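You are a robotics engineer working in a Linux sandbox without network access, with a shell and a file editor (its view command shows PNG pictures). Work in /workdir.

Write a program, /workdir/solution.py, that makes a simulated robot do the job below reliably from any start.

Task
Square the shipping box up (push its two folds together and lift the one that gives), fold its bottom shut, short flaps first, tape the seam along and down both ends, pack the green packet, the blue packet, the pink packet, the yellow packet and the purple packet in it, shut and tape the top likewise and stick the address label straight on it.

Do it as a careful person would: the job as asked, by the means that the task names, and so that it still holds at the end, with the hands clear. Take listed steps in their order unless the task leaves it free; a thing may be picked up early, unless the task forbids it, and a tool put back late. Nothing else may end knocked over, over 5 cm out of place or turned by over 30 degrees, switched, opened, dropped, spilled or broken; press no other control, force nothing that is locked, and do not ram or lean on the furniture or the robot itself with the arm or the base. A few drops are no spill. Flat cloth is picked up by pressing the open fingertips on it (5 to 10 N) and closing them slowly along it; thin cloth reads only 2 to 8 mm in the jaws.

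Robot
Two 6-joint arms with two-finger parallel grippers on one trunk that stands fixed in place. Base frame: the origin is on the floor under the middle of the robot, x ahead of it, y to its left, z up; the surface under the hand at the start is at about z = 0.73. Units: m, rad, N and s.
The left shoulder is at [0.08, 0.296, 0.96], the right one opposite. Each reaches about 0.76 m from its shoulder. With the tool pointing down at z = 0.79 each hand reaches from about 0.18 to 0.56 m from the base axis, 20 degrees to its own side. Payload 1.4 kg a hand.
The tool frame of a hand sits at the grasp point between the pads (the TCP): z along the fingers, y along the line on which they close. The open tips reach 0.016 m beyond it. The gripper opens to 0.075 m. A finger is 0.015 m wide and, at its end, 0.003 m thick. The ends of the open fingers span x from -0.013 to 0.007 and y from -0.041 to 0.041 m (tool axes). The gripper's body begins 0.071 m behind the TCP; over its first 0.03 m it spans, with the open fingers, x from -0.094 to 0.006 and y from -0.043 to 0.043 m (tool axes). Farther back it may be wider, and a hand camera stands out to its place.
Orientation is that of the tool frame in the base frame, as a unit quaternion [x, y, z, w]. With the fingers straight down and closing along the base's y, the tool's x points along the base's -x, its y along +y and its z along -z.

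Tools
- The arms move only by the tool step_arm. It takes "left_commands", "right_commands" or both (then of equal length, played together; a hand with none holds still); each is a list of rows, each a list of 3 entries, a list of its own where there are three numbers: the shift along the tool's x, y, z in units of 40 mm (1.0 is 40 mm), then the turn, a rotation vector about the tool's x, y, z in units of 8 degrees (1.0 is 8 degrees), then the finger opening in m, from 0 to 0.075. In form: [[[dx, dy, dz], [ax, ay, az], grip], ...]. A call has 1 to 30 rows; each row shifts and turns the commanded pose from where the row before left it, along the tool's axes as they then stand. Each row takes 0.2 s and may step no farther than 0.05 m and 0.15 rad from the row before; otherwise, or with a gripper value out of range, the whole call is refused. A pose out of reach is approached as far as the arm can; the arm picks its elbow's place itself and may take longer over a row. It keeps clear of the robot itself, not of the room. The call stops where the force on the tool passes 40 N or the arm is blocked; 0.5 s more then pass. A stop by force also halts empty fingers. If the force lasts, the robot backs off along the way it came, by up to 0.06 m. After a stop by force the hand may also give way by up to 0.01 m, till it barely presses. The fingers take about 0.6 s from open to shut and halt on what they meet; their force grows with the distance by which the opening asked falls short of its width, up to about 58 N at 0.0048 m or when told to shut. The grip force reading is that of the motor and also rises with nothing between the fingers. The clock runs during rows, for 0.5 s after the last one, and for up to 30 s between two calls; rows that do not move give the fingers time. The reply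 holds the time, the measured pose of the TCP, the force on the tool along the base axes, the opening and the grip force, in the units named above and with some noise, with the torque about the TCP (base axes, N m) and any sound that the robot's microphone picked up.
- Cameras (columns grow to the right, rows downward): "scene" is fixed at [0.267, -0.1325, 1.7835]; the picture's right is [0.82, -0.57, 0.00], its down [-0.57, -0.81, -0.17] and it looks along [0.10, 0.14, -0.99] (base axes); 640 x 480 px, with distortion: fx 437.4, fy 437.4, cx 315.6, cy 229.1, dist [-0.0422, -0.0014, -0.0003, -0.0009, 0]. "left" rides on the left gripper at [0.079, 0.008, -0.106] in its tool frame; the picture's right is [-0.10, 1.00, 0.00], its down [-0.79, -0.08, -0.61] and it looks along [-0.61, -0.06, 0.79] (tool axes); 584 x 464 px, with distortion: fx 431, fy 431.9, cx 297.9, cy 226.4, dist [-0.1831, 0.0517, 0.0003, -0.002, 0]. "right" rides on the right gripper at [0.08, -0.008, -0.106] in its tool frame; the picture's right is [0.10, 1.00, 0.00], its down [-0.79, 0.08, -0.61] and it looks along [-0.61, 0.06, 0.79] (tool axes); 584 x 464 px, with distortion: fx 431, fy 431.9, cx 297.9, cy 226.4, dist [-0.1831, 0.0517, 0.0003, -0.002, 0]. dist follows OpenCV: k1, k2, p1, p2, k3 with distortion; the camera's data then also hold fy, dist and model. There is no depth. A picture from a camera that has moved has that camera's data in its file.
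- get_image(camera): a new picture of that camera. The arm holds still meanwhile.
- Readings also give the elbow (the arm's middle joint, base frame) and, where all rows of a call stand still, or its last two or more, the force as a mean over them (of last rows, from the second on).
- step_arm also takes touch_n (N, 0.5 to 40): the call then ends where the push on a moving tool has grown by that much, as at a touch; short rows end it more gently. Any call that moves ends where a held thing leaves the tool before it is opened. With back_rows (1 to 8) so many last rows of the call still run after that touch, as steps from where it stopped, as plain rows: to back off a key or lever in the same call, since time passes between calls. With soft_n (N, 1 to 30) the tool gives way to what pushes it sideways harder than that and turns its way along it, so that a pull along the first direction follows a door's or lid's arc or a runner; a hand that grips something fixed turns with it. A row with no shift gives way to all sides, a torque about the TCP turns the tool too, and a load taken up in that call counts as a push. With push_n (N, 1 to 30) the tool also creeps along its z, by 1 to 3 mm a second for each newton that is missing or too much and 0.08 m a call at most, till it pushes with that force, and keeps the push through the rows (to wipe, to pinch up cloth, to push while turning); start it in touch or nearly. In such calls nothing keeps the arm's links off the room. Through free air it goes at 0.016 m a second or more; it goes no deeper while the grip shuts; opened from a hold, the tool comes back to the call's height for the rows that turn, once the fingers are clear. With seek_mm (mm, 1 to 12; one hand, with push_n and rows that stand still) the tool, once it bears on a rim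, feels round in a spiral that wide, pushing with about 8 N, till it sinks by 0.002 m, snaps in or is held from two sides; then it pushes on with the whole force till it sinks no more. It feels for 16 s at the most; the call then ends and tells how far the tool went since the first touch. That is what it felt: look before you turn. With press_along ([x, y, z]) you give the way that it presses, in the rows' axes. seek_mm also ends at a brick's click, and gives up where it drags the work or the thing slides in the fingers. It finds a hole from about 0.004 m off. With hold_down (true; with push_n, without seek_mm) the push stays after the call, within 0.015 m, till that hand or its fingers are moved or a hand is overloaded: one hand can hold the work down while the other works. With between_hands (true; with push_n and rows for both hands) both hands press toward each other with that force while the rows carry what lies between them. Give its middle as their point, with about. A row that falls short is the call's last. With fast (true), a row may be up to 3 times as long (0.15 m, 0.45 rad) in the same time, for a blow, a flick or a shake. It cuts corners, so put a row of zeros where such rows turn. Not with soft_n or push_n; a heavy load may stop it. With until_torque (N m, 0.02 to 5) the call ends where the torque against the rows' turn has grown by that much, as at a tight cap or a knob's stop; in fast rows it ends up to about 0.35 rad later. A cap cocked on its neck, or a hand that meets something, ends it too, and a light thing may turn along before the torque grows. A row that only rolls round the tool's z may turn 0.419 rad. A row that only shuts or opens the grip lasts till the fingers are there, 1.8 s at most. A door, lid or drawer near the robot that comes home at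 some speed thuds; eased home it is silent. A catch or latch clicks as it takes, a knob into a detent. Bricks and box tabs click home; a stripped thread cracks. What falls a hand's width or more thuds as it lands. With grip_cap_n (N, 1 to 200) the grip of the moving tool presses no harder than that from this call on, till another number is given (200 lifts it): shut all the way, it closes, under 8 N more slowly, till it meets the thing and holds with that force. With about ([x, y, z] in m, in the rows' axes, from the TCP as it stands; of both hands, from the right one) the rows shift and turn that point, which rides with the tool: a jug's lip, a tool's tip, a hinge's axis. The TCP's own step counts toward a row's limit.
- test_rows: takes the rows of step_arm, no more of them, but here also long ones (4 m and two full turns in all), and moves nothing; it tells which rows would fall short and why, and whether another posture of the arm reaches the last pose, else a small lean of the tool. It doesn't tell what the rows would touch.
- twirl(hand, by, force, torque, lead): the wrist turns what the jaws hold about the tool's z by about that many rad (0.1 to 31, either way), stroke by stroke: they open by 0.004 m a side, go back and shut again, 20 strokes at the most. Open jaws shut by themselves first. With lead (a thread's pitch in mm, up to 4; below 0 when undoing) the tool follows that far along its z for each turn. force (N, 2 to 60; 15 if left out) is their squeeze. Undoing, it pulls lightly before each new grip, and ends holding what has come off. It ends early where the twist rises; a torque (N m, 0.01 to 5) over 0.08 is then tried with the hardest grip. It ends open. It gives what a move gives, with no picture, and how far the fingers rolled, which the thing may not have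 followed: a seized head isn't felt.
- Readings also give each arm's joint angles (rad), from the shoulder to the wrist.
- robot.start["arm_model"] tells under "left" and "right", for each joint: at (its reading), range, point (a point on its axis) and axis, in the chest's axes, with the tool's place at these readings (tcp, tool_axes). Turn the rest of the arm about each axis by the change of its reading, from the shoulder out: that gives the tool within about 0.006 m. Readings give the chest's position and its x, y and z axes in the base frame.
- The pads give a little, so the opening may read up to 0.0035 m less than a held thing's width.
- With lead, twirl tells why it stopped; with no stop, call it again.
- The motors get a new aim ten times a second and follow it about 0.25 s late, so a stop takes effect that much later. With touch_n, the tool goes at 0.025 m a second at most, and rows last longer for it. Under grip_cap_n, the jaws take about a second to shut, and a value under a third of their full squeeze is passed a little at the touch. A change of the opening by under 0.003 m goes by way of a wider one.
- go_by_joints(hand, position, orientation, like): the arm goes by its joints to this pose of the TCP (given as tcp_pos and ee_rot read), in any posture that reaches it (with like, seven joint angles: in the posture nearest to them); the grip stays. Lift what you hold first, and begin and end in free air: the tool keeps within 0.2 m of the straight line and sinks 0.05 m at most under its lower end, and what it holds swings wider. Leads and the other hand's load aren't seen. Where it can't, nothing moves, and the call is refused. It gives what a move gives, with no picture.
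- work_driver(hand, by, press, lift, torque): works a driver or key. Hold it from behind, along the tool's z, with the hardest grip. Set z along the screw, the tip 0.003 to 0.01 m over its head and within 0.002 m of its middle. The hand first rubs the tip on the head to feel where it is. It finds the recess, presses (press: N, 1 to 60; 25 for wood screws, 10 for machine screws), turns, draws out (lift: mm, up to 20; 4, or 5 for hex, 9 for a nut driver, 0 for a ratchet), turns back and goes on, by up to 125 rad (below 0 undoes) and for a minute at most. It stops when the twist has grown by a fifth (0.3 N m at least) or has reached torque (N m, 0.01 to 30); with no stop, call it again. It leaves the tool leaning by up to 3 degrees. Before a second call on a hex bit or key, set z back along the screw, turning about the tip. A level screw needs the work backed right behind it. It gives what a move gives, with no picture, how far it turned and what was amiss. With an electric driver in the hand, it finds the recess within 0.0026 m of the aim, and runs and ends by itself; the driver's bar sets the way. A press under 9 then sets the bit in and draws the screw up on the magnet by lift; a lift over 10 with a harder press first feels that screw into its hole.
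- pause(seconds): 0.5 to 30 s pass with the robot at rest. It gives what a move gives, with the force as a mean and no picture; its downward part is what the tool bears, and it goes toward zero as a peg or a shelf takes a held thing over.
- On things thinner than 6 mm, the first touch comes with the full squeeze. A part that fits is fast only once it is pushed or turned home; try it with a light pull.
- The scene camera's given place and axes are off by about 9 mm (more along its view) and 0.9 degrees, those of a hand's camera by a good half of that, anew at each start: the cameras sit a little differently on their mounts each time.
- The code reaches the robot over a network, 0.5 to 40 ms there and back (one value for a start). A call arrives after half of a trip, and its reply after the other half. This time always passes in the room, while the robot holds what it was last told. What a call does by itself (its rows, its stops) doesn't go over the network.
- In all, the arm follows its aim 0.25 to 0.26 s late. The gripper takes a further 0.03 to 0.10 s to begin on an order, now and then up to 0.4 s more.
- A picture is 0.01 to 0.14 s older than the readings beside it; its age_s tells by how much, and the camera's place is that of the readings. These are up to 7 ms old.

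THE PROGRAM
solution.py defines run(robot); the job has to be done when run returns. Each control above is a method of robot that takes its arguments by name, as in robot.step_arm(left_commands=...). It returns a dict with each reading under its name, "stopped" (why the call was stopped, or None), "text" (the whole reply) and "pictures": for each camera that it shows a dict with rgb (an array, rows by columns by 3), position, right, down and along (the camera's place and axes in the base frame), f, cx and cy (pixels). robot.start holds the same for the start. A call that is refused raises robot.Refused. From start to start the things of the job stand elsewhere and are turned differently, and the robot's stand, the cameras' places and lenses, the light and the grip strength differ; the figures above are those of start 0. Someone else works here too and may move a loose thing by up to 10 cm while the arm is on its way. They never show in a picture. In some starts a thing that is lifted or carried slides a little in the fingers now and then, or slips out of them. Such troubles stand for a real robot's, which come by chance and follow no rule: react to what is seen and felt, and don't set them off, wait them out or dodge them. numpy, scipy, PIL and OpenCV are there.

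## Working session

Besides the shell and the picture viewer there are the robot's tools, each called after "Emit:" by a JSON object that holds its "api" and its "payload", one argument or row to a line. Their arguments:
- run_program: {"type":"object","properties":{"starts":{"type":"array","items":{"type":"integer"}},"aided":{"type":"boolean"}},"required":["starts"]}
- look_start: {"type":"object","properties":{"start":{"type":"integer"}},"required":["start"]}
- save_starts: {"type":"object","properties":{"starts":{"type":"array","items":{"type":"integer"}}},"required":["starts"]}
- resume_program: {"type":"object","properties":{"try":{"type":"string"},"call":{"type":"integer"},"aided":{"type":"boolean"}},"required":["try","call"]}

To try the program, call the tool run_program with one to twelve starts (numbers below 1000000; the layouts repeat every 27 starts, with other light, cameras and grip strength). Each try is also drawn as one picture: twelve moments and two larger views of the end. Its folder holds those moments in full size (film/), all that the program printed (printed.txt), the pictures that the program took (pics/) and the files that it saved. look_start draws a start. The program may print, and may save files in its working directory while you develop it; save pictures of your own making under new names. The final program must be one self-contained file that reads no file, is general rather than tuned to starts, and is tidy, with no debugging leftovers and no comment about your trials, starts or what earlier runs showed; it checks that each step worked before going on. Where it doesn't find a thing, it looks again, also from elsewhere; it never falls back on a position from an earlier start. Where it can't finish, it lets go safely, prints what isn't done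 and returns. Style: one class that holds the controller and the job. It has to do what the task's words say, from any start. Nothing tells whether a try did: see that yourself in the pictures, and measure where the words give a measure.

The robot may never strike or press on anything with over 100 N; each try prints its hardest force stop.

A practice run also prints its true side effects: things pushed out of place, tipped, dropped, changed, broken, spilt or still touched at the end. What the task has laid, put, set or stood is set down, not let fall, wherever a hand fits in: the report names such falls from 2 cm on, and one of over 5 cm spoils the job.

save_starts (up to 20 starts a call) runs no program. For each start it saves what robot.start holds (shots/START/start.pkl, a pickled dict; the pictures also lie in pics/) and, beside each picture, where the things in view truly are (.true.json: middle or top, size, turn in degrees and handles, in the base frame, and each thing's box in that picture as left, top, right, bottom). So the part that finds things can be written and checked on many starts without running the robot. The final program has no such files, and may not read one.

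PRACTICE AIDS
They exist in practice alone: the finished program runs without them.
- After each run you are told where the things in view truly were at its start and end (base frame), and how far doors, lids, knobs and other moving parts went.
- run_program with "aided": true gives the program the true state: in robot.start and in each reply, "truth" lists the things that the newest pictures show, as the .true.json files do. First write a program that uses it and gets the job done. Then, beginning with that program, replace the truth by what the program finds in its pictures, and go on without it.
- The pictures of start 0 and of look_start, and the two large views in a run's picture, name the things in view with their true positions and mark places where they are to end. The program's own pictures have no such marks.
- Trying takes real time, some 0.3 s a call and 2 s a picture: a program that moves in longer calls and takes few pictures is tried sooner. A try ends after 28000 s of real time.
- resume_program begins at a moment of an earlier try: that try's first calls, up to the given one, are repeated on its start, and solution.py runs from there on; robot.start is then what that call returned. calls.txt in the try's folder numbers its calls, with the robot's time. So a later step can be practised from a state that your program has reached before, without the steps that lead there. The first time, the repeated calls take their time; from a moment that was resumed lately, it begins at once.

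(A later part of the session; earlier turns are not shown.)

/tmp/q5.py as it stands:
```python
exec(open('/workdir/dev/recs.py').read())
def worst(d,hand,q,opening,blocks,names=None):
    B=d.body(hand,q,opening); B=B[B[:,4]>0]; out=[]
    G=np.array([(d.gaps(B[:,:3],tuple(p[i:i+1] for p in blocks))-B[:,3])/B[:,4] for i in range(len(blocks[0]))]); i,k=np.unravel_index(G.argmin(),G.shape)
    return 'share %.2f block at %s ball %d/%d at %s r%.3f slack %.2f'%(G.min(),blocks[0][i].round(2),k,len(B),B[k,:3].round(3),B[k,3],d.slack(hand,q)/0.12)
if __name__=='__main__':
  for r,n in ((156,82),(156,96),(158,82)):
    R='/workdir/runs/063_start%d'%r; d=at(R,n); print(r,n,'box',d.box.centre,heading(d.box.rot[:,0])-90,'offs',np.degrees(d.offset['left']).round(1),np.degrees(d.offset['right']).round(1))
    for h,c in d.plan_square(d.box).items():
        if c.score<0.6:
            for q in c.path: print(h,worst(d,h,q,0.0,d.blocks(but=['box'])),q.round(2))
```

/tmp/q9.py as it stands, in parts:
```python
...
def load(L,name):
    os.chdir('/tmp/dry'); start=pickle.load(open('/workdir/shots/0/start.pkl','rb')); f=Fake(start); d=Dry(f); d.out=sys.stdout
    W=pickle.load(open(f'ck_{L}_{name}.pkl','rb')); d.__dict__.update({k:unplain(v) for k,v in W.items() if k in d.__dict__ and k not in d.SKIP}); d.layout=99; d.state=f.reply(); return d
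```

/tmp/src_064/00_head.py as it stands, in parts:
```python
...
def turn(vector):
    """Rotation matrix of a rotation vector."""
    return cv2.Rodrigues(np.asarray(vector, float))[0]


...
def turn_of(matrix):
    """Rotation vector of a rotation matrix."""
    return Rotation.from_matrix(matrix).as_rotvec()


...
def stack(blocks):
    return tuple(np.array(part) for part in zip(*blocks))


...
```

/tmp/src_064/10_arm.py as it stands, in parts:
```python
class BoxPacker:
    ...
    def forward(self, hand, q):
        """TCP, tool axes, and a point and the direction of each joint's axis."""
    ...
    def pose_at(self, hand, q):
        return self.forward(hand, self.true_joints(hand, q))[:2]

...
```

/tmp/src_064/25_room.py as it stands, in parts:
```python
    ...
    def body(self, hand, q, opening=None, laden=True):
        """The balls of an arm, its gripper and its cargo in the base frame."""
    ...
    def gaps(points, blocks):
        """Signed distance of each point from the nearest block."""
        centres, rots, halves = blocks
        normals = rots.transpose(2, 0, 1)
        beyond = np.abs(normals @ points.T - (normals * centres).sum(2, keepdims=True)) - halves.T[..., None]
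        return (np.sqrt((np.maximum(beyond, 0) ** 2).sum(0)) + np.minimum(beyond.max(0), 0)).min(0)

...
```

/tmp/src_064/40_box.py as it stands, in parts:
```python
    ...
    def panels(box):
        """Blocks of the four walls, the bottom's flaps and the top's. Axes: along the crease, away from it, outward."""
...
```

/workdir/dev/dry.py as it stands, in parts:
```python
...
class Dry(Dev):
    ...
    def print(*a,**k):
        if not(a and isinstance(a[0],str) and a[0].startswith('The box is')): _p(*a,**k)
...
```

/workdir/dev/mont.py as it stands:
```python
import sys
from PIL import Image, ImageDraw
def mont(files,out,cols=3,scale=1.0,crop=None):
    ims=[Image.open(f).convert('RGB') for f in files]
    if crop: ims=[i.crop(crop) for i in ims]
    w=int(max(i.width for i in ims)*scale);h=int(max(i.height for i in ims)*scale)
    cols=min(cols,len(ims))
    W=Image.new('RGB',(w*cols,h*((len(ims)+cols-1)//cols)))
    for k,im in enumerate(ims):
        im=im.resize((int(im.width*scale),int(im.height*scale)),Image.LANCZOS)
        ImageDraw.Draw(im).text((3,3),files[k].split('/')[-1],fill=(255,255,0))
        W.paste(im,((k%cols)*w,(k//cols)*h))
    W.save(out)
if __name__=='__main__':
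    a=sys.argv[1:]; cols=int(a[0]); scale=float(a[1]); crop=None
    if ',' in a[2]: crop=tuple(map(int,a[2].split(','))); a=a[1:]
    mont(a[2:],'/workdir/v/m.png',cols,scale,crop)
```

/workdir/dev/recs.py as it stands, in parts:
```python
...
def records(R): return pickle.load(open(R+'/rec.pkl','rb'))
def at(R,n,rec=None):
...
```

```bash
cd /workdir && sed -n '/^#342 APPROACH grasp/,/^#362/p' runs/064_start182/log.txt | cut -c1-260 | head -60; echo ------; sed -n '/^#209 APPROACH carry/,/^#216/p' runs/064_start186/log.txt | cut -c1-220 | head -30; ls runs/064_start182/v03[5-6]*
```

```text
#342 APPROACH grasp yellow left 0.82 [-18.36  -2.7   11.19]
#343   travel 949.8 |l [0.615 0.065 0.806] e[-1.  1.  3.] 0.3d F[ 1. -0. -0.] g67.9/0  
#346     see yellow 2 0.0 no merit 1.80 seen 1.00 off [ 6. -5.  0.] err [ 5. -5. -0.] 0
#346     see yellow 2 0.01 SURE merit 2.11 seen 1.00 off [ 6. -5.  0.] err [ 5. -5. -0.] 0
#346     see box 1 0.0 SURE merit 1.76 seen 0.62 off [ 1. -0.  0.] err [ 1. -1. -0.] rot[ 0. -0. -1.] skew 90/92
#346     see box 1 0.01 SURE merit 1.74 seen 0.63 off [ 1. -0.  0.] err [ 1. -1. -0.] rot[ 0. -0. -1.] skew 90/92
#346     see purple 1 0.0 no merit 0.74 seen 1.00 off [3. 4. 0.] err [ -9. -20.  25.] 1
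#346     see purple 1 0.01 no merit 1.29 seen 1.00 off [ 0. -0.  0.] err [-11. -24.  25.] -0
#346     see purple 1 0.5 no merit 0.00 seen 0.00 off [354. 345.   0.] err [343. 321.  -0.] -14
#346     see purple 1 0.5 no merit 0.00 seen 0.00 off [261. 276.   0.] err [250. 252.  13.] 16
#346     see purple 1 0.5 no merit 0.00 seen 0.00 off [183. 348.   0.] err [172. 324.  25.] -38
#347   grasp 954.5 |l [0.63  0.056 0.776] e[ 9. -4. 17.] 2.7d F[ 1.  0. -1.] g67.9/0  
#347       T box [0.372 0.08  0.782] d[0. 1. 0.] rot[-0.  0. -0.] skew 92 0 1 0 0
#348   grasp 956.8 |l [0.623 0.059 0.762] e[ 3. -1.  3.] 0.9d F[-0.  0. -0.] g47.1/18  
#348       T box [0.372 0.08  0.782] d[0. 1. 0.] rot[-0.  0. -0.] skew 92 0 1 0 0
#349   grasp 957.9 |l [0.62  0.061 0.805] e[ 2. -0.  3.] 0.5d F[ 1. -0. -0.] g47.1/19  
#349       T box [0.372 0.08  0.782] d[0. 1. 0.] rot[-0.  0. -0.] skew 92 0 1 0 0 yellow in hand [ -5. -17.  16.] yaw -136 tilt 0
#350   travel 963.1 |l [0.367 0.091 0.996] e[-3.  1. -7.] 1.0d F[-1.  1.  2.] g47.2/18  
#351     see box 1 0.0 no merit 0.29 seen 0.53 off [-25.  14.   0.] err [63. -2.  0.] rot[ 1. 18.  4.] skew 90/92
#351     see box 1 0.01 no merit 0.67 seen 0.58 off [-51.  14.   0.] err [37. -1.  0.] rot[ 1. 18.  2.] skew 90/92
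#351     see box 1 0.15 no merit 1.10 seen 0.63 off [-108.    6.    0.] err [-21.  -9.   0.] rot[-0. 18.  9.] skew 90/92
#351     see purple 1 0.0 no merit 0.74 seen 1.00 off [3. 4. 0.] err [ -9. -20.  25.] 1
#351     see purple 1 0.01 no merit 0.70 seen 1.00 off [3. 4. 0.] err [ -9. -20.  25.] 1
#351     see purple 1 0.5 no merit 0.00 seen 0.00 off [486.  54.   0.] err [475.  30.  -0.] 28
#351     see purple 1 0.5 no merit 0.00 seen 0.00 off [-102. -273.    0.] err [-113. -297.   13.] -20
#351     see purple 1 0.5 no merit 0.00 seen 0.00 off [-129. -270.    0.] err [-140. -294.   25.] -26
#351 SETBACK not where it was: box confirm < aim_anew < fetch < pack
#351 RECOVER True False
#352   recover 966.9 |l [0.365 0.091 0.992] e[-2.  1. -4.] 0.6d F[-0.  0.  1.] g44.9/52 |r [ 0.239 -0.411  1.051] e[-1. -1. -3.] 0.4d F[-1.  1.  2.] g20.1/0  
#352       T box [0.284 0.094 0.782] d[-88.  15.  -0.] rot[ -3. -18.  12.] skew 92 0 1 1 2 yellow in hand [-4.  1. 19.] yaw 1 tilt 54
#353   back_off 968.2 |l [0.354 0.097 1.028] e[-2.  0. -1.] 0.4d F[-0.  0.  1.] g44.9/51  
#353       T box [0.284 0.094 0.782] d[-88.  15.  -0.] rot[ -3. -18.  12.] skew 92 0 1 1 2 yellow in hand [-4.  1. 21.] yaw 1 tilt 54
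#354   travel 969.0 |r [ 0.241 -0.412  1.055] e[ 1. -2. -5.] 0.6d F[-2.  1.  4.] g20.1/0  
#355   travel 974.1 |l [0.614 0.064 0.804] e[-4.  2.  2.] 1.0d F[ 1.  0. -1.] g44.9/51  
#356   set_down 974.8 |l [0.618 0.061 0.808] e[-0. -1.  6.] 0.4d F[ 0.  0. -1.] g44.9/51  
#356       T box [0.284 0.094 0.782] d[-88.  15.   0.] rot[ -3. -18.  12.] skew 92 0 1 1 2 yellow in hand [-1.  0. 11.] yaw -138 tilt 6 gr[-7. 47. -1.] 12/18 bl[  5. -62.  32.] 10/18 pi[-1. -4. 10.] 9/18
#357   set_down 976.5 |l [0.623 0.058 0.767] e[ 3. -2.  9.] 1.2d F[-0.  0. -1.] g44.9/51  
#357       T box [0.284 0.094 0.782] d[-88.  15.   0.] rot[ -3. -18.  12.] skew 92 0 1 1 2 yellow in hand [ -7. -15.  16.] yaw -138 tilt 5 gr[-7. 47. -1.] 12/18 bl[  5. -62.  32.] 10/18 pi[-1. -4. 10.] 9/18
#358   set_down 978.0 |l [0.627 0.058 0.765] e[ 7. -2.  7.] 1.7d F[ 1. -0. -1.] g46.5/6  
#358       T box [0.284 0.094 0.782] d[-88.  15.   0.] rot[ -3. -18.  12.] skew 92 0 1 1 2 yellow in hand [ -7. -13.  16.] yaw -138 tilt 6 gr[-7. 47. -1.] 12/18 bl[  5. -62.  32.] 10/18 pi[-1. -4. 10.] 9/18
#359   set_down 979.3 |l [0.624 0.06  0.76 ] e[ 3. -0.  2.] 1.2d F[-1.  0. -0.] g68.5/0  
#359       T box [0.284 0.094 0.782] d[-88.  15.   0.] rot[ -3. -18.  12.] skew 92 0 1 1 2 gr[-7. 47. -1.] 12/18 bl[  5. -61.  32.] 10/18 pi[-1. -4. 10.] 9/18
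#360   travel 984.8 |l [0.287 0.387 1.076] e[ -4.  -3. -12.] 1.6d F[-2. -1.  4.] g68.5/0  
#361     see box 1 0.0 no merit 0.06 seen 1.00 off [-2.  6.  0.] err [85. -9. -0.] rot[ 3. 18. -9.] skew 90/92
#361     see box 1 0.01 no merit 0.36 seen 0.98 off [-37.   4.   0.] err [ 50. -11.  -0.] rot[ 3. 18. -9.] skew 90/92
#361     see box 1 0.15 no merit 1.10 seen 0.77 off [-104.   13.    0.] err [-17.  -2.  -0.] rot[-0. 18.  9.] skew 90/92
#361     see yellow 1 0.0 no merit 1.77 seen 1.00 off [-7. 15.  0.] err [-1. -0. -0.] 0
#361     see yellow 1 0.01 SURE merit 2.49 seen 1.00 off [-7. 15.  0.] err [-1. -0. -0.] 0
#361     see purple 1 0.0 no merit 0.70 seen 1.00 off [3. 4. 0.] err [ -8. -20.  25.] 1
#361     see purple 1 0.01 no merit 1.12 seen 1.00 off [ 1. -0.  0.] err [-11. -24.  25.] -0
#361     see purple 1 0.5 no merit 0.00 seen 0.00 off [510.  15.   0.] err [499.  -9.  -0.] 28
#361     see purple 1 0.5 no merit 0.00 seen 0.00 off [-153. -276.    0.] err [-164. -300.   13.] 34
#361     see purple 1 0.5 no merit 0.00 seen 0.00 off [-150. -255.    0.] err [-161. -279.   25.] 4
#362     see box 1 0.0 no merit 0.05 seen 1.00 off [-2.  6.  0.] err [86. -9. -0.] rot[ 3. 18. -9.] skew 90/92
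------
#209 APPROACH carry_box box left 1.00 [-110.    -15.37   29.42] right 0.84 [-88.68   3.59 -40.82]
#210   travel 539.2 |l [0.334 0.298 0.86 ] e[-0.  3. -1.] 0.6d F[ 0. -2. -0.] g0.0/42  
#211   travel 544.1 |r [0.397 0.051 0.855] e[-0.  2.  2.] 0.7d F[-0. -1.  3.] g74.9/0  
#212     see box 1 0.0 no merit 1.59 seen 0.97 off [ 1. -4.  0.] err [ 0.  0. -0.] rot[-2. -1. -3.] skew 90/88
#212     see box 1 0.01 no merit 1.62 seen 0.97 off [ 0. -4.  0.] err [ 0.  0. -0.] rot[-2. -1. -3.] skew 90/88
#212     see box 1 0.15 no merit 1.59 seen 0.98 off [-0. -4.  0.] err [-0.  0. -0.] rot[-2. -1. -3.] skew 90/88
#212 SETBACK not where it was: box confirm < aim_anew < approach < approach < carry_box < roll_box < turn_over
#212 RECOVER True False
#213   recover 547.6 |l [0.332 0.3   0.859] e[-1.  2. -1.] 0.4d F[ 0. -1. -0.] g20.2/0 |r [0.397 0.052 0.854] e[-0.  1. -1.] 0.3d F[-0. -0.  2.] g74.9/0  
#213       T box [0.378 0.173 0.854] d[ 0. -4.  0.] rot[2. 1. 1.] skew 88 90 90 90 90
#214   back_off 548.9 |l [0.334 0.319 0.885] e[-0.  2. -1.] 0.3d F[ 0. -0.  0.] g20.2/0  
#214       T box [0.378 0.173 0.854] d[ 0. -4.  0.] rot[2. 1. 1.] skew 88 90 90 90 90
#215   back_off 550.1 |r [0.402 0.029 0.868] e[-2. -1. -2.] 0.3d F[ 0. -0.  1.] g74.9/0  
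#215       T box [0.378 0.173 0.854] d[ 0. -4.  0.] rot[2. 1. 1.] skew 88 90 90 90 90
#216   travel 553.9 |l [0.264 0.4   1.072] e[-1.  0. -1.] 0.3d F[-0.  0.  0.] g20.2/0  
runs/064_start182/v0351_scene.png
runs/064_start182/v0361_scene.png
runs/064_start182/v0362_scene.png
runs/064_start182/v0363_scene.png
runs/064_start182/v0366_left.png
runs/064_start182/v0367_scene.png
```

```bash
cd /workdir && cat > /tmp/q11.py <<'E'
exec(open('/tmp/q5.py').read().split("if __name__")[0])
R='/workdir/runs/064_start182'; rec=records(R); d=at(R,349,rec)
r=[x for x in rec if x['n']==350][0]; rows=r['kw']['left_commands']; print(len(rows), r['reply']['text'][-200:])
S=pickle.load(open(R+'/ck_end.pkl','rb'))
place,rot=d.forward('left',d.aim['left'])[:2]; q=d.aim['left']
for k,(s,t,g) in enumerate(rows):
    place=place+rot@np.array(s)*0.04; rot=rot@turn(np.radians(np.array(t)*8))
    from scipy.optimize import least_squares
    q=least_squares(lambda q:np.r_[d.forward('left',q)[0]-place,0.2*turn_of(d.forward('left',q)[1]@rot.T)],q).x
    p,T=d.pose_at('left',q); B=d.body('left',q,0.047); G=d.gaps(B[:,:3],stack(d.panels(d.box)))-B[:,3]
    print(k,p.round(3),T[:,2].round(2),'gap %.3f'%G.min(),G.argmin(),B[G.argmin(),:3].round(3),'tipgap %.3f'%d.gaps((p+T[:,2]*0.02)[None],stack(d.panels(d.box)))[0],q.round(2))
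E
python3 /tmp/q11.py; grep -n "purple" runs/064_start182/log.txt | head -24 | cut -c1-170; python3 dev/mont.py 2 1.2 runs/064_start182/v0346_scene.png runs/064_start182/v0351_scene.png 2>&1 | tail -1; ls runs/064_start182/v034*
```

```text
20 t_elbow: [-0.0386, -0.2517, 1.1905]
left joints allow a turn about the tool's z of: [2.618, -1.571]
chest position: [0.0, -0.0001, 0.96]
chest axes: [[1.0, 0.0, 0.0], [0.0, 1.0, 0.0], [0.0, 0.0, 1.0]]
0 [0.614 0.058 0.827] [ 0.37  0.05 -0.93] gap 0.043 113 [0.49  0.015 0.879] tipgap 0.157 [ 0.48  1.25  0.58  1.09  1.83 -1.73]
1 [0.609 0.059 0.849] [ 0.39  0.02 -0.92] gap 0.044 113 [0.488 0.007 0.9  ] tipgap 0.152 [ 0.48  1.17  0.65  1.07  1.81 -1.62]
2 [0.602 0.06  0.869] [ 0.41 -0.01 -0.91] gap 0.044 113 [ 0.486 -0.001  0.922] tipgap 0.146 [ 0.48  1.1   0.72  1.04  1.8  -1.5 ]
3 [0.594 0.061 0.889] [ 0.43 -0.03 -0.9 ] gap 0.050 113 [ 0.483 -0.007  0.944] tipgap 0.139 [ 0.48  1.02  0.79  1.02  1.79 -1.38]
4 [0.585 0.063 0.907] [ 0.45 -0.06 -0.89] gap 0.056 72 [0.515 0.083 0.948] tipgap 0.130 [ 0.48  0.94  0.86  0.99  1.78 -1.27]
5 [0.574 0.064 0.925] [ 0.47 -0.08 -0.88] gap 0.055 55 [0.506 0.078 0.956] tipgap 0.120 [ 0.48  0.86  0.93  0.97  1.77 -1.15]
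6 [0.563 0.066 0.942] [ 0.49 -0.11 -0.86] gap 0.059 39 [0.506 0.074 0.961] tipgap 0.109 [ 0.48  0.78  1.    0.94  1.75 -1.04]
7 [0.55  0.067 0.958] [ 0.51 -0.14 -0.85] gap 0.064 39 [0.493 0.071 0.976] tipgap 0.099 [ 0.48  0.7   1.07  0.92  1.74 -0.92]
8 [0.537 0.069 0.973] [ 0.53 -0.16 -0.83] gap 0.070 19 [0.51  0.066 0.969] tipgap 0.092 [ 0.49  0.63  1.14  0.89  1.73 -0.8 ]
9 [0.523 0.07  0.987] [ 0.54 -0.19 -0.82] gap 0.071 3 [0.512 0.062 0.969] tipgap 0.087 [ 0.49  0.55  1.21  0.87  1.72 -0.68]
10 [0.508 0.072 1.   ] [ 0.56 -0.21 -0.8 ] gap 0.074 3 [0.497 0.06  0.983] tipgap 0.086 [ 0.49  0.47  1.29  0.84  1.7  -0.57]
11 [0.492 0.073 1.012] [ 0.58 -0.24 -0.78] gap 0.081 3 [0.483 0.058 0.996] tipgap 0.088 [ 0.49  0.39  1.36  0.81  1.69 -0.45]
12 [0.476 0.075 1.023] [ 0.59 -0.26 -0.76] gap 0.090 3 [0.468 0.056 1.008] tipgap 0.093 [ 0.49  0.31  1.43  0.79  1.68 -0.33]
13 [0.46  0.076 1.033] [ 0.61 -0.29 -0.74] gap 0.101 3 [0.453 0.054 1.02 ] tipgap 0.100 [ 0.49  0.23  1.5   0.76  1.67 -0.21]
14 [0.46  0.076 1.033] [ 0.61 -0.29 -0.74] gap 0.101 3 [0.453 0.054 1.02 ] tipgap 0.100 [ 0.49  0.23  1.5   0.76  1.67 -0.21]
15 [0.438 0.08  1.025] [ 0.58 -0.28 -0.77] gap 0.097 3 [0.431 0.057 1.014] tipgap 0.091 [ 0.49  0.18  1.57  0.79  1.65 -0.09]
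16 [0.419 0.083 1.019] [ 0.55 -0.28 -0.78] gap 0.097 1 [0.439 0.101 1.012] tipgap 0.089 [0.49 0.13 1.64 0.79 1.64 0.04]
17 [0.401 0.085 1.013] [ 0.53 -0.29 -0.8 ] gap 0.097 1 [0.418 0.104 1.003] tipgap 0.092 [0.49 0.08 1.7  0.8  1.63 0.16]
18 [0.382 0.087 1.008] [ 0.51 -0.29 -0.81] gap 0.102 5 [0.405 0.104 1.002] tipgap 0.098 [0.49 0.04 1.77 0.8  1.61 0.29]
19 [0.364 0.09  1.002] [ 0.49 -0.29 -0.82] gap 0.106 1 [0.376 0.108 0.987] tipgap 0.107 [ 0.49 -0.01  1.83  0.81  1.6   0.41]
35:#58     see purple 1 1.0 no merit 0.00 seen 0.00 off [-63. 612.   0.] 
36:#58     see purple 19 1.0 SURE merit 2.26 seen 1.00 off [-140. -334.    0.] 
37:#58 edge 0.305 leaflet [0.77  0.148 0.729] box [0.475 0.119 0.736] -4 {'label': [0.52, -0.19], 'gun': [0.56, 0.42], 'green': [0.71, 0.26], 'blue': [0.69, 0.14], 'pink'
41:#59     see purple 1 0.0 no merit 0.26 seen 1.00 off [2. 4. 0.] err [ 1.  4. -0.] 1
42:#59     see purple 1 0.01 no merit 0.33 seen 1.00 off [1. 4. 0.] err [ 1.  3. -0.] 1
43:#59     see purple 1 0.5 no merit 0.00 seen 0.00 off [-255. -135.    0.] err [-255. -136.   -0.] -14
44:#59     see purple 1 0.5 no merit 0.00 seen 0.00 off [-147. -306.    0.] err [-147. -307.   13.] 22
45:#59     see purple 1 0.5 no merit 0.00 seen 0.00 off [471. -21.   0.] err [471. -22.  25.] 10
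51:#63     see purple 1 0.0 no merit 0.28 seen 1.00 off [2. 4. 0.] err [ 1.  4. -0.] 1
52:#63     see purple 1 0.01 no merit 0.12 seen 1.00 off [-11. -27.   0.] err [-12. -28.  -0.] -0
53:#63     see purple 1 0.5 no merit 0.00 seen 0.00 off [-153. -285.    0.] err [-153. -286.   -0.] 34
54:#63     see purple 1 0.5 no merit 0.00 seen 0.00 off [-150. -294.    0.] err [-150. -295.   13.] 34
55:#63     see purple 1 0.5 no merit 0.00 seen 0.00 off [483.   3.   0.] err [483.   2.  25.] 10
77:#75     see purple 1 0.5 no merit 0.87 seen 0.23 off [2. 3. 0.] err [ 2.  3. -0.] -1
78:#75     see purple 1 0.5 no merit 1.17 seen 0.31 off [-22. -17.   0.] err [-22. -17.  13.] 5
79:#75     see purple 1 0.5 no merit 1.25 seen 0.40 off [-10. -20.   0.] err [-11. -21.  25.] -1
87:#79     see purple 1 0.0 no merit 0.29 seen 1.00 off [2. 4. 0.] err [ 1.  4. -0.] 1
88:#79     see purple 1 0.01 no merit 0.30 seen 1.00 off [1. 4. 0.] err [ 1.  3. -0.] 1
89:#79     see purple 1 0.5 no merit 0.00 seen 0.00 off [ 45. 279.   0.] err [ 45. 278.  -0.] -26
90:#79     see purple 1 0.5 no merit 0.00 seen 0.00 off [ -45. -258.    0.] err [ -45. -259.   13.] -20
91:#79     see purple 1 0.5 no merit 0.00 seen 0.00 off [-99. 309.   0.] err [-99. 308.  25.] -14
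96:#82     see purple 1 0.0 no merit 0.33 seen 1.00 off [2. 4. 0.] err [ 1.  4. -0.] 1
97:#82     see purple 1 0.01 no merit 0.52 seen 1.00 off [-1. -1.  0.] err [-1. -1. -0.] 1
98:#82     see purple 1 0.5 no merit 0.00 seen 0.00 off [ 123. -309.    0.] err [ 123. -310.   -0.] 34
FileNotFoundError: [Errno 2] No such file or directory: 'runs/064_start182/v0346_scene.png'
runs/064_start182/v0340_scene.png
runs/064_start182/v0342_scene.png
runs/064_start182/v0344_scene.png
runs/064_start182/v0346_left.png
```

View /workdir/v/m.png

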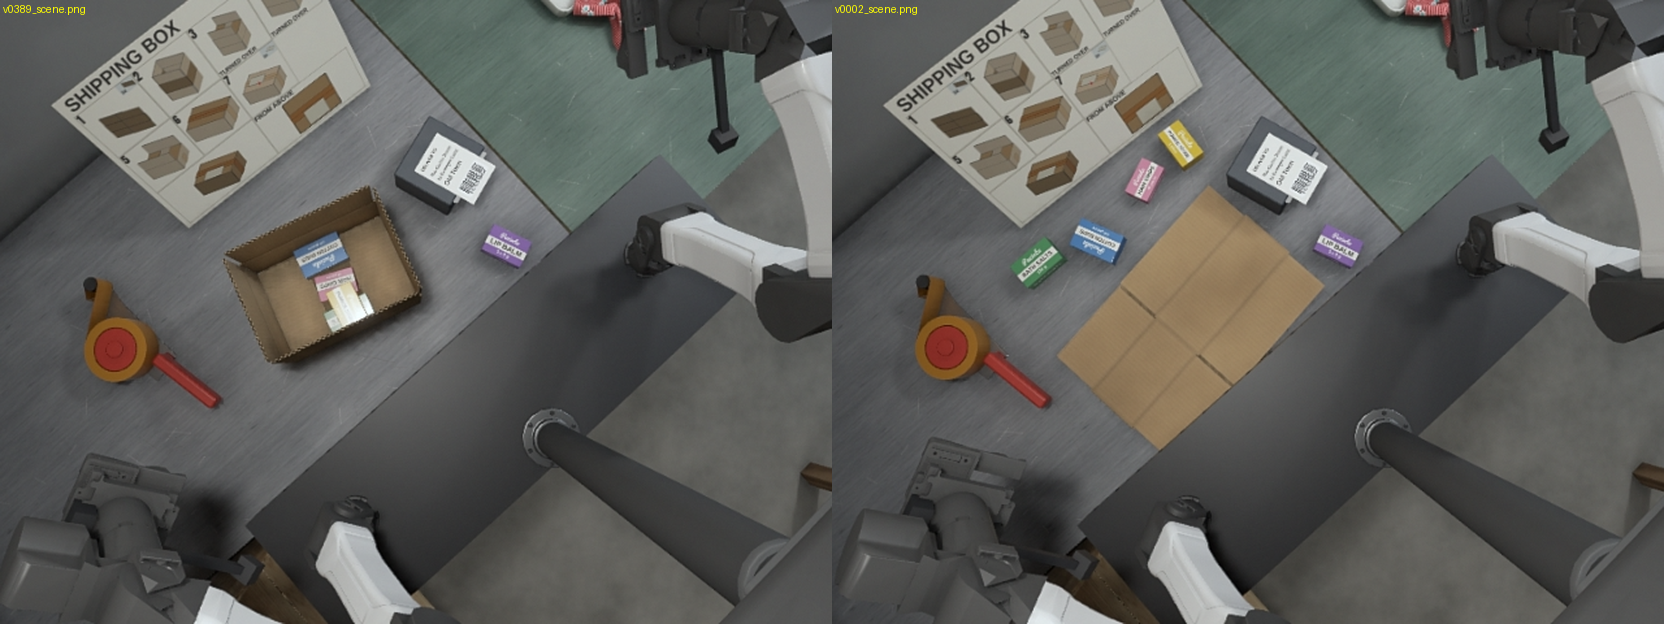

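```bash
cd /workdir && wc -l src/* && cat src/70_pack.py
```

```text
   198 src/00_head.py
   121 src/10_arm.py
   197 src/20_move.py
   240 src/25_room.py
   192 src/30_calib.py
   144 src/35_see.py
    61 src/40_box.py
   159 src/42_find.py
   129 src/45_square.py
   136 src/50_turn.py
   168 src/55_flaps.py
   144 src/60_gun.py
   161 src/65_tape.py
   260 src/70_pack.py
    83 src/75_label.py
    60 src/80_job.py
  2453 total

    # ---------------------------------------------------------------- packing

    def shaft(self, but=()):
        """Everything solid, with the upright flaps made thick, so that no part of a hand is taken to pass outside them."""
        flaps = [self.upper_flap(self.box, index) for index in SHORT + LONG]
        return stack(self.solids(but=but) + [(centre + rot[:, 2] * 0.015, rot, half + [0.003, 0, 0.015]) for centre, rot, half in flaps])

    def plan_pick(self, name, hand, pose, most_lean, tries=100):
        """The best grasp across a packet's width, as upright as may be."""
        (centre, rot), (_, width, height) = pose, PACKETS[name]

        def route(spin, lean, off, side):
            tool = rot @ about(Z, spin + off) @ leaning(lean, side)
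            point = centre + Z * (height / 2 - BITE) + tool[:, 2] * [0.008, 0.008, 0]
            return [touch(point + Z * up, tool, width + 0.022) for up in (0.045, 0.0)]

        scenes = [(self.shaft if self.in_box(name) else self.blocks)(but=[name])] * 2
        return max((self.choose(hand, partial(route, spin), [-35, -18, -12], [most_lean, 18, 12], scenes, first=[0, 0, 0],
                                tries=tries, cost=np.array([0.003, 0.005, 0.01])) for spin in (0, 180)),
                   key=lambda choice: choice.score)

    def plan_place(self, name, hand, held=0.0):
        """A way down into the box for a packet that was grasped with the fingers leaning by so much, and on to any shove.

        It leads till the packet's lowest corner is on its slot, or as little above it as may be, and then lets it swivel flat.
        """
        (middle, frame), size, (*slot, turned) = self.seam(), np.array(PACKETS[name]), SLOTS[name]
        tips, scenes = np.array([0.008 * np.sin(np.radians(held)), 0, size[2] / 2 - BITE]), [self.shaft(PACKETS)] * 20
        corners = (CORNERS * size / 2 - tips) @ leaning(held, 0) + Z * 0.015

        def judge(spin, floor, lean, side, yaw, across, hover, first_lean, first_side, last_side, *entry):
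            lying, unturned = frame @ about(Z, spin + turned + yaw), frame @ about(Z, spin)
            tool, first, last = (rot @ about(X, s) @ leaning(a, 0) for rot, a, s in (
                (lying, lean, side), (lying, first_lean, first_side), (unturned, lean, last_side)))
            corner = np.sign([held - lean, -side, -1]) * size / 2
            foot = self.inside(*np.add(slot, [0, across, hover + size[2] / 2])) + lying @ corner
            down, flat = (foot + lying @ about(X, side) @ about(Y, tilt) @ (tips - corner) for tilt in (held - lean, 0))
            shift = frame[:, 0] * ((flat - down) @ frame[:, 0]) * 0.6  # keeps the hand in the middle between the short flaps
            over, twist = middle + frame @ [*entry, FLAP + 0.07], turn_of(first.T @ tool)
            way_in = [touch(over + (down + shift - over) * share, first @ turn(twist * min(1.0, 1.5 * share)), size[1] + 0.008)
                      for share in ENTRY]
            points = np.array([way.place + corners @ way.rot.T - middle for way in way_in]) @ frame
            gaps = np.maximum(([LENGTH / 2, WIDTH / 2] - np.abs(points[..., :2])).min(-1), points[..., 2] - FLAP)
            room = (gaps.min(1) / np.interp(ENTRY, [0.25, 0.5, 0.78, 1], [BERTH, 0.01, 0.005, 0.002])).min()
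            press = -Z * np.interp(abs(held - lean), [10, 35], [0, 4]) * (1 - hover / 0.02)
            swivel = [touch(point, tool, size[1] + 0.008, press) for point in (flat + shift, flat)]
            shove = [touch(self.inside(0, *step[:2]), last, step[2]) for step in SHOVES.get(name, ())]
            score, route, path = self.rate(hand, way_in + swivel + shove, scenes, None, np.inf if room < floor else floor)
            return min(score, room), route, path

        most, index = np.array([48, 28, 8, 0.008, 0.014, 48, 40, 12, 0.06, 0.04]), np.arange(10)
        cost = np.array([0.002, 0.003, 0.005, 10, 5, 0.0005, 0.0005, 0.004, 0.3, 0.3])

        def search(spin):
            return spin, self.best_of(partial(judge, spin), -most * (index != 4), most, 0 * most, 800, cost=cost)

        spin, plan = max(map(search, (0, 180)), key=lambda found: found[1].score)
        for _ in range(3):
            if -0.3 < plan.score < 0.35:
                plan = max(plan, search(spin)[1], key=lambda plan: plan.score)
        return plan

    def drag(self, name, worth):
        """Press on a thing, on its roll if it is the gun, and draw it to where its pose is worth most.

        A packet that stands on its side or its end tips over when it is drawn. Returns whether there was a way to better it.
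        """
        (centre, rot), scene, firm = self.things[name], self.blocks(but=[name]), self.blocks(but=[name, *PACKETS])
        (middle, _, half), standing = SOLIDS[name][name == "gun"], rot[2, 2] < 0.5
        outline = self.edge_points(placed(SOLIDS[name], centre, rot), 0.02)[0] * [1, 1, 0] + Z * (TABLE + 0.02)

        def way_of(shift, bow):
            """The shift so far at some share of the way, which may bow to one side."""
            return lambda share: shift * share + cross(Z, unit(shift)) * bow * min(share, 1 - share) * 2

        def toll(way):
            """Brushing other packets costs something; hitting the rest, or leaving the known part of the table, is ruled out."""
            points = [outline + way(share) for share in np.linspace(0, 1, 9)]
            gaps, firm_gaps = ([self.gaps(there, blocks).min() for there in points] for blocks in (scene, firm))
            wanted = min(0.012, gaps[0] - 0.001)
            if min(gaps[-1], min(firm_gaps) + 0.007) < wanted or np.any(way(1)[:2] < np.minimum([self.edge + 0.05, self.rim] - centre[:2], 0)):
                return np.inf
            return np.linalg.norm(way(0.5)) * 2 + 0.6 * (min(gaps) < wanted) + 0.3 * (way(1)[0] > 0.05)

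        def route(way, u, v, spin, yaw, lean, last_lean):
            ahead, press = unit(way(0.5)), -Z * (9.0 if name == "gun" else 3.5)
            top = centre + (Z * (centre[2] - TABLE) if standing else rot @ (middle + [u, v, half[2]]) - ahead * 0.007)
            draw, square = press + ahead * 5 * (name == "gun"), (90, 180)[self.drags[name] % 2]
            if max(lean, last_lean) > 42:  # a finger that lies low grips only with its flat or its edge, and not always with both
                spin = square * round(spin / square)
            return [touch(top + way(share) + Z * up, about(Z, yaw) @ about(Y, 180 - lean - (last_lean - lean) * share) @ about(Z, spin),
                          0.0, push) for share, up, push in ((0, 0.025, 0 * Z), (0, 0.003, 0 * Z), (0, 0.001, press), (0.5, 0.001, draw),
                                                             (1, 0.001, draw), (1, 0.001, 0 * Z), (1, 0.025, 0 * Z))]

        shifts = [rot[:, 2] * length for length in (0.055, -0.055)] if standing else [
            about(Z, yaw) @ X * length for length in (0.04, 0.08, 0.12, 0.17, 0.22) for yaw in range(0, 360, 20)]
        bows = (0, 0.07, -0.07) if name in PACKETS and not standing else (0,)
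        ways = [min((way_of(shift, bow) for bow in bows if abs(bow) < 0.5 * np.linalg.norm(shift)), key=toll) for shift in shifts]
        rated = [(min(worth((centre + way(1), rot)), 1.0), way) for way in ways if toll(way) < np.inf]
        plans, least = [], -np.inf if standing else min(worth((centre, rot)) + 0.2, 0)
        for gain, way in sorted(((value - toll(way), way) for value, way in rated if value > least), key=lambda pair: -pair[0])[:12]:
            for hand in self.free_hands():
                ahead, (u, v, _) = heading(centre - ARM_ROOT * [1, SIDE[hand], 1]), np.multiply(half, [0.45, 0.2, 0])
                plan = self.choose(hand, partial(route, way), [-u, -v, -180, ahead - 60, 0, 0], [u, v, 180, ahead + 60, 65, 65],
                                   tries=500, first=[0, 0, 0, ahead, 20, 20], cost=np.array([4, 8, 0, 0, 0.003, 0.003]))
                if plan.score > -0.25:  # with its costs set aside, such a plan still has room
                    merit = min(plan.score, 0.6) + 0.3 * gain - 0.02 * max(plan.values[4] - 38, 0)
                    plans.append((merit, hand, plan._replace(score=plan.score + 0.25), way))
            if any(plan.score > 0.85 for _, _, plan, _ in plans):
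                break
        if not plans:
            return False
        _, hand, plan, way = max(plans, key=lambda plan: plan[0])
        self.approach(name, **{hand: plan})
        self.things[name] = (centre + way(1), rot)
        self.drags[name] += 1
        self.move(0.025, **{hand: plan.route[1:3]})
        self.move(0.06, **{hand: plan.route[3:]})
        self.take_stock(name)
        return True

    def draw_past_box(self, name, worth):
        """Draw a packet that the box hems in to where it is worth most, with the box aside meanwhile."""
        box = self.box

        def worth_later(pose):
            with self.supposing(box):
                return worth(pose)

        aside = max((0.1, 0.08, 0.06), key=lambda shift: min(self.box_room(self.slid(*box.centre[:2] + [0, shift], 0)), 0.5))
        self.steer(*box.centre[:2] + [0, aside], 0)
        drags = self.drags[name]
        for _ in range(4):
            if worth_later(self.things[name]) > 0.5 or not self.drag(name, worth_later):
                break
        self.steer(*box.centre[:2], heading((box.rot @ self.box.rot.T)[:, 0]))
        self.check(self.drags[name] > drags, "the %s is out of reach" % NAMES[name])

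    def grasp(self, name, hand, pick):
        """Grasp a packet and lift it."""
        self.approach(name, **{hand: pick})
        self.move(0.06, **{hand: pick.route[1]})
        self.fingers(3, dict(grip_cap_n=22), **{hand: 0.0})
        self.check(abs(self.state[hand + "_finger_gap"] - PACKETS[name][1]) < 0.008, "the fingers have missed the " + NAMES[name])
        (centre, rot), (tcp, tool) = self.things[name], self.pose(hand)
        corners = np.array([(u, v, w) for u in (-1, 0, 1) for v in (-1, 1) for w in (-1, 1)]) * PACKETS[name] / 2 @ rot.T + centre
        self.holding[hand], self.way_back = name, pick.route + pick.route[-1:] * 2
        self.cargo[hand] = np.c_[(corners - tcp) @ tool, np.full((len(corners), 2), [0.016, 0.0])]
        self.move(0.08, **{hand: pick.route[0]._replace(opening=0.0)})
        self.check(self.state[hand + "_finger_gap"] > 0.015, "the %s has slipped out of the fingers" % NAMES[name])

    def set_down(self, hand, route):
        """Set a packet down along a route, holding it loosely on the last two stretches. If the hand catches, it goes back up."""
        self.travel(hand, self.posture(hand, *route[0][:2]), speed=0.15)
        way_in, done = [way._replace(opening=0.0) for way in route], 0
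        for end, speed, most in ((len(route) // 2 - 1, 0.09, 0.016), (len(route) - 4, 0.06, 0.014), (len(route) - 2, 0.04, 0.024)):
            if end > done:
                self.move(speed, **{hand: way_in[done:end]})
                done = end
            self.check(self.state[hand + "_finger_gap"] > 0.015, "a packet has slipped out of the fingers")
            if np.linalg.norm(self.pose(hand)[0] - self.target(hand)[0]) > most:
                self.move(0.06, **{hand: way_in[max(done - 2, 0)::-1]})
                raise Setback("the %s hand catches on its way down" % hand)
        with suppress(Slipped):  # it may slide down the last bit
            self.move(0.04, 1, dict(grip_cap_n=2), **{hand: way_in[-3:]})
        self.let_go(hand)
        self.resync()
        self.move(0.1, 2, dict(grip_cap_n=200), **{hand: route[-1]._replace(push=np.zeros(3))})

    def in_box(self, name):
        return np.all(np.abs((self.things[name][0] - self.box.centre) @ self.box.rot)[:2] < (LENGTH / 2, WIDTH / 2))

    def pack_room(self):
        """How well the box stands for packing: across the robot's front, where both hands reach down into it."""
        off = np.abs(np.subtract([*self.box.centre[:2], heading(self.seam()[1][:, 0])], PACKING)) / [0.03, 0.06, 4]
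        return min(1.5 - 0.5 * off.max(), (self.box.centre[0] - self.edge - 0.06) / BERTH)

    def slot(self, name):
        """The pose that a packet is to have in the box."""
        along, across, height, turned = SLOTS[name]
        across = np.sign(across) * ((WIDTH - PACKETS[name][1]) / 2 - 0.002) if name in SHOVES else across
        return self.inside(along, across, height + PACKETS[name][2] / 2), self.seam()[1] @ about(Z, turned)

    def choose_pick(self, name):
        """The hand that best takes a packet into the box, its grasp and its way in. One that is out of reach is first drawn nearer.

        A packet that is grasped with the fingers leaning far needs more room in the box and lands less exactly.
        """
        places = {hand: self.plan_place(name, hand).score for hand in HANDS}
        if max(places.values()) < 0.2 and not self.in_box(name):
            self.steer(*PACKING[:2], PACKING[2] - heading(self.seam()[1][:, 0]))
            places = {hand: self.plan_place(name, hand).score for hand in HANDS}
        hands = [hand for hand in HANDS if places[hand] > np.clip(max(places.values()) - 0.05, 0.05, 0.27)]
        self.check(hands, "there is no way into the box for the " + NAMES[name])

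        def worth(pose):
            score = max(self.plan_pick(name, hand, pose, most_lean, 24).score for hand in hands)
            return score if score > 0 else -15 * np.linalg.norm(pose[0][:2] - [0.5, 0.05])

        limit = 52
        for count in range(8):
            if self.things[name][1][2, 2] < 0.5:
                self.check(self.drag(name, lambda pose: -np.linalg.norm(pose[0][:2] - [0.4, 0])), "the %s is out of reach" % NAMES[name])
                continue
            most_lean, final = min(limit, 36) if name in SHOVES and not self.drags[name] else limit, count > 5 or self.in_box(name)
            picks = {hand: self.plan_pick(name, hand, self.things[name], most_lean) for hand in hands}
            hand = max(hands, key=lambda hand: (picks[hand].score > 0.5, picks[hand].score + places[hand]))
            if picks[hand].score < 0.5 and not final and self.drag(name, worth):
                continue
            if picks[hand].score < 0.15 and not final:
                self.draw_past_box(name, worth)
                continue
            place = self.plan_place(name, hand, picks[hand].values[0])
            if place.score > min(0.25, places[hand] - 0.12) or final:
                return hand, picks[hand], place
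            limit = max(picks[hand].values[0] - 18, 0)
        raise Setback("the %s doesn't lie flat" % NAMES[name])

    def fetch(self, name, hand, pick, place):
        """Carry a packet into its slot."""
        self.check(place.score > self.least_room, "there is no way into the box for the " + NAMES[name])
        self.park(OTHER[hand])
        self.grasp(name, hand, pick)
        self.travel(hand, place.path[0], speed=0.15)
        self.aim_anew("box", hand, [place])
        way_in, shove = place.route[:len(ENTRY) + 2], place.route[len(ENTRY) + 2:]
        brushed, self.brushed = self.brushed, True
        self.set_down(hand, way_in)
        self.things[name] = self.slot(name)
        self.lost.discard(name)
        if shove:
            self.move(0.08, 2, **{hand: [way_in[6], shove[0]]})
            self.move(0.05, 2, **{hand: shove[1:-1]})
        self.move(0.11, **{hand: (shove[-1:] or way_in[7:5:-1]) + way_in[5::-1]})
        self.brushed = brushed
        self.park(hand)

    def pack(self, name):
        """See a packet into the box. The flaps may hide it there; then it counts as packed if it isn't anywhere else."""
        self.take_stock()
        if not self.packed and not self.in_box(name):
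            self.bring_box([0.32, 0.05, 68], [0.41, 0.2, 80], PACKING, self.pack_room, self.plan_short)
        if name in self.lost:
            with suppress(Setback):
                self.take_stock(name)
            self.check(name not in self.lost or self.in_box(name), "the %s isn't in sight" % NAMES[name])
        if not self.in_box(name):
            self.fetch(name, *self.choose_pick(name))
        elif np.linalg.norm(self.things[name][0] - self.slot(name)[0]) > 0.02 and name not in self.lost and self.things[name][1][2, 2] > 0.5:
            hand, pick, place = self.choose_pick(name)
            if pick.score > 0.2 and place.score > 0:
                self.fetch(name, hand, pick, place)
        self.take_stock()
        self.lost.add(name)
        self.follow(name, [self.look("scene")], 0.0)
        self.lost.discard(name)
        self.check(self.in_box(name), "the %s isn't in the box" % NAMES[name])
        centre, rot = self.things.pop(name)
        self.packed[name] = (self.box.rot.T @ (centre - self.box.centre), self.box.rot.T @ rot)
```

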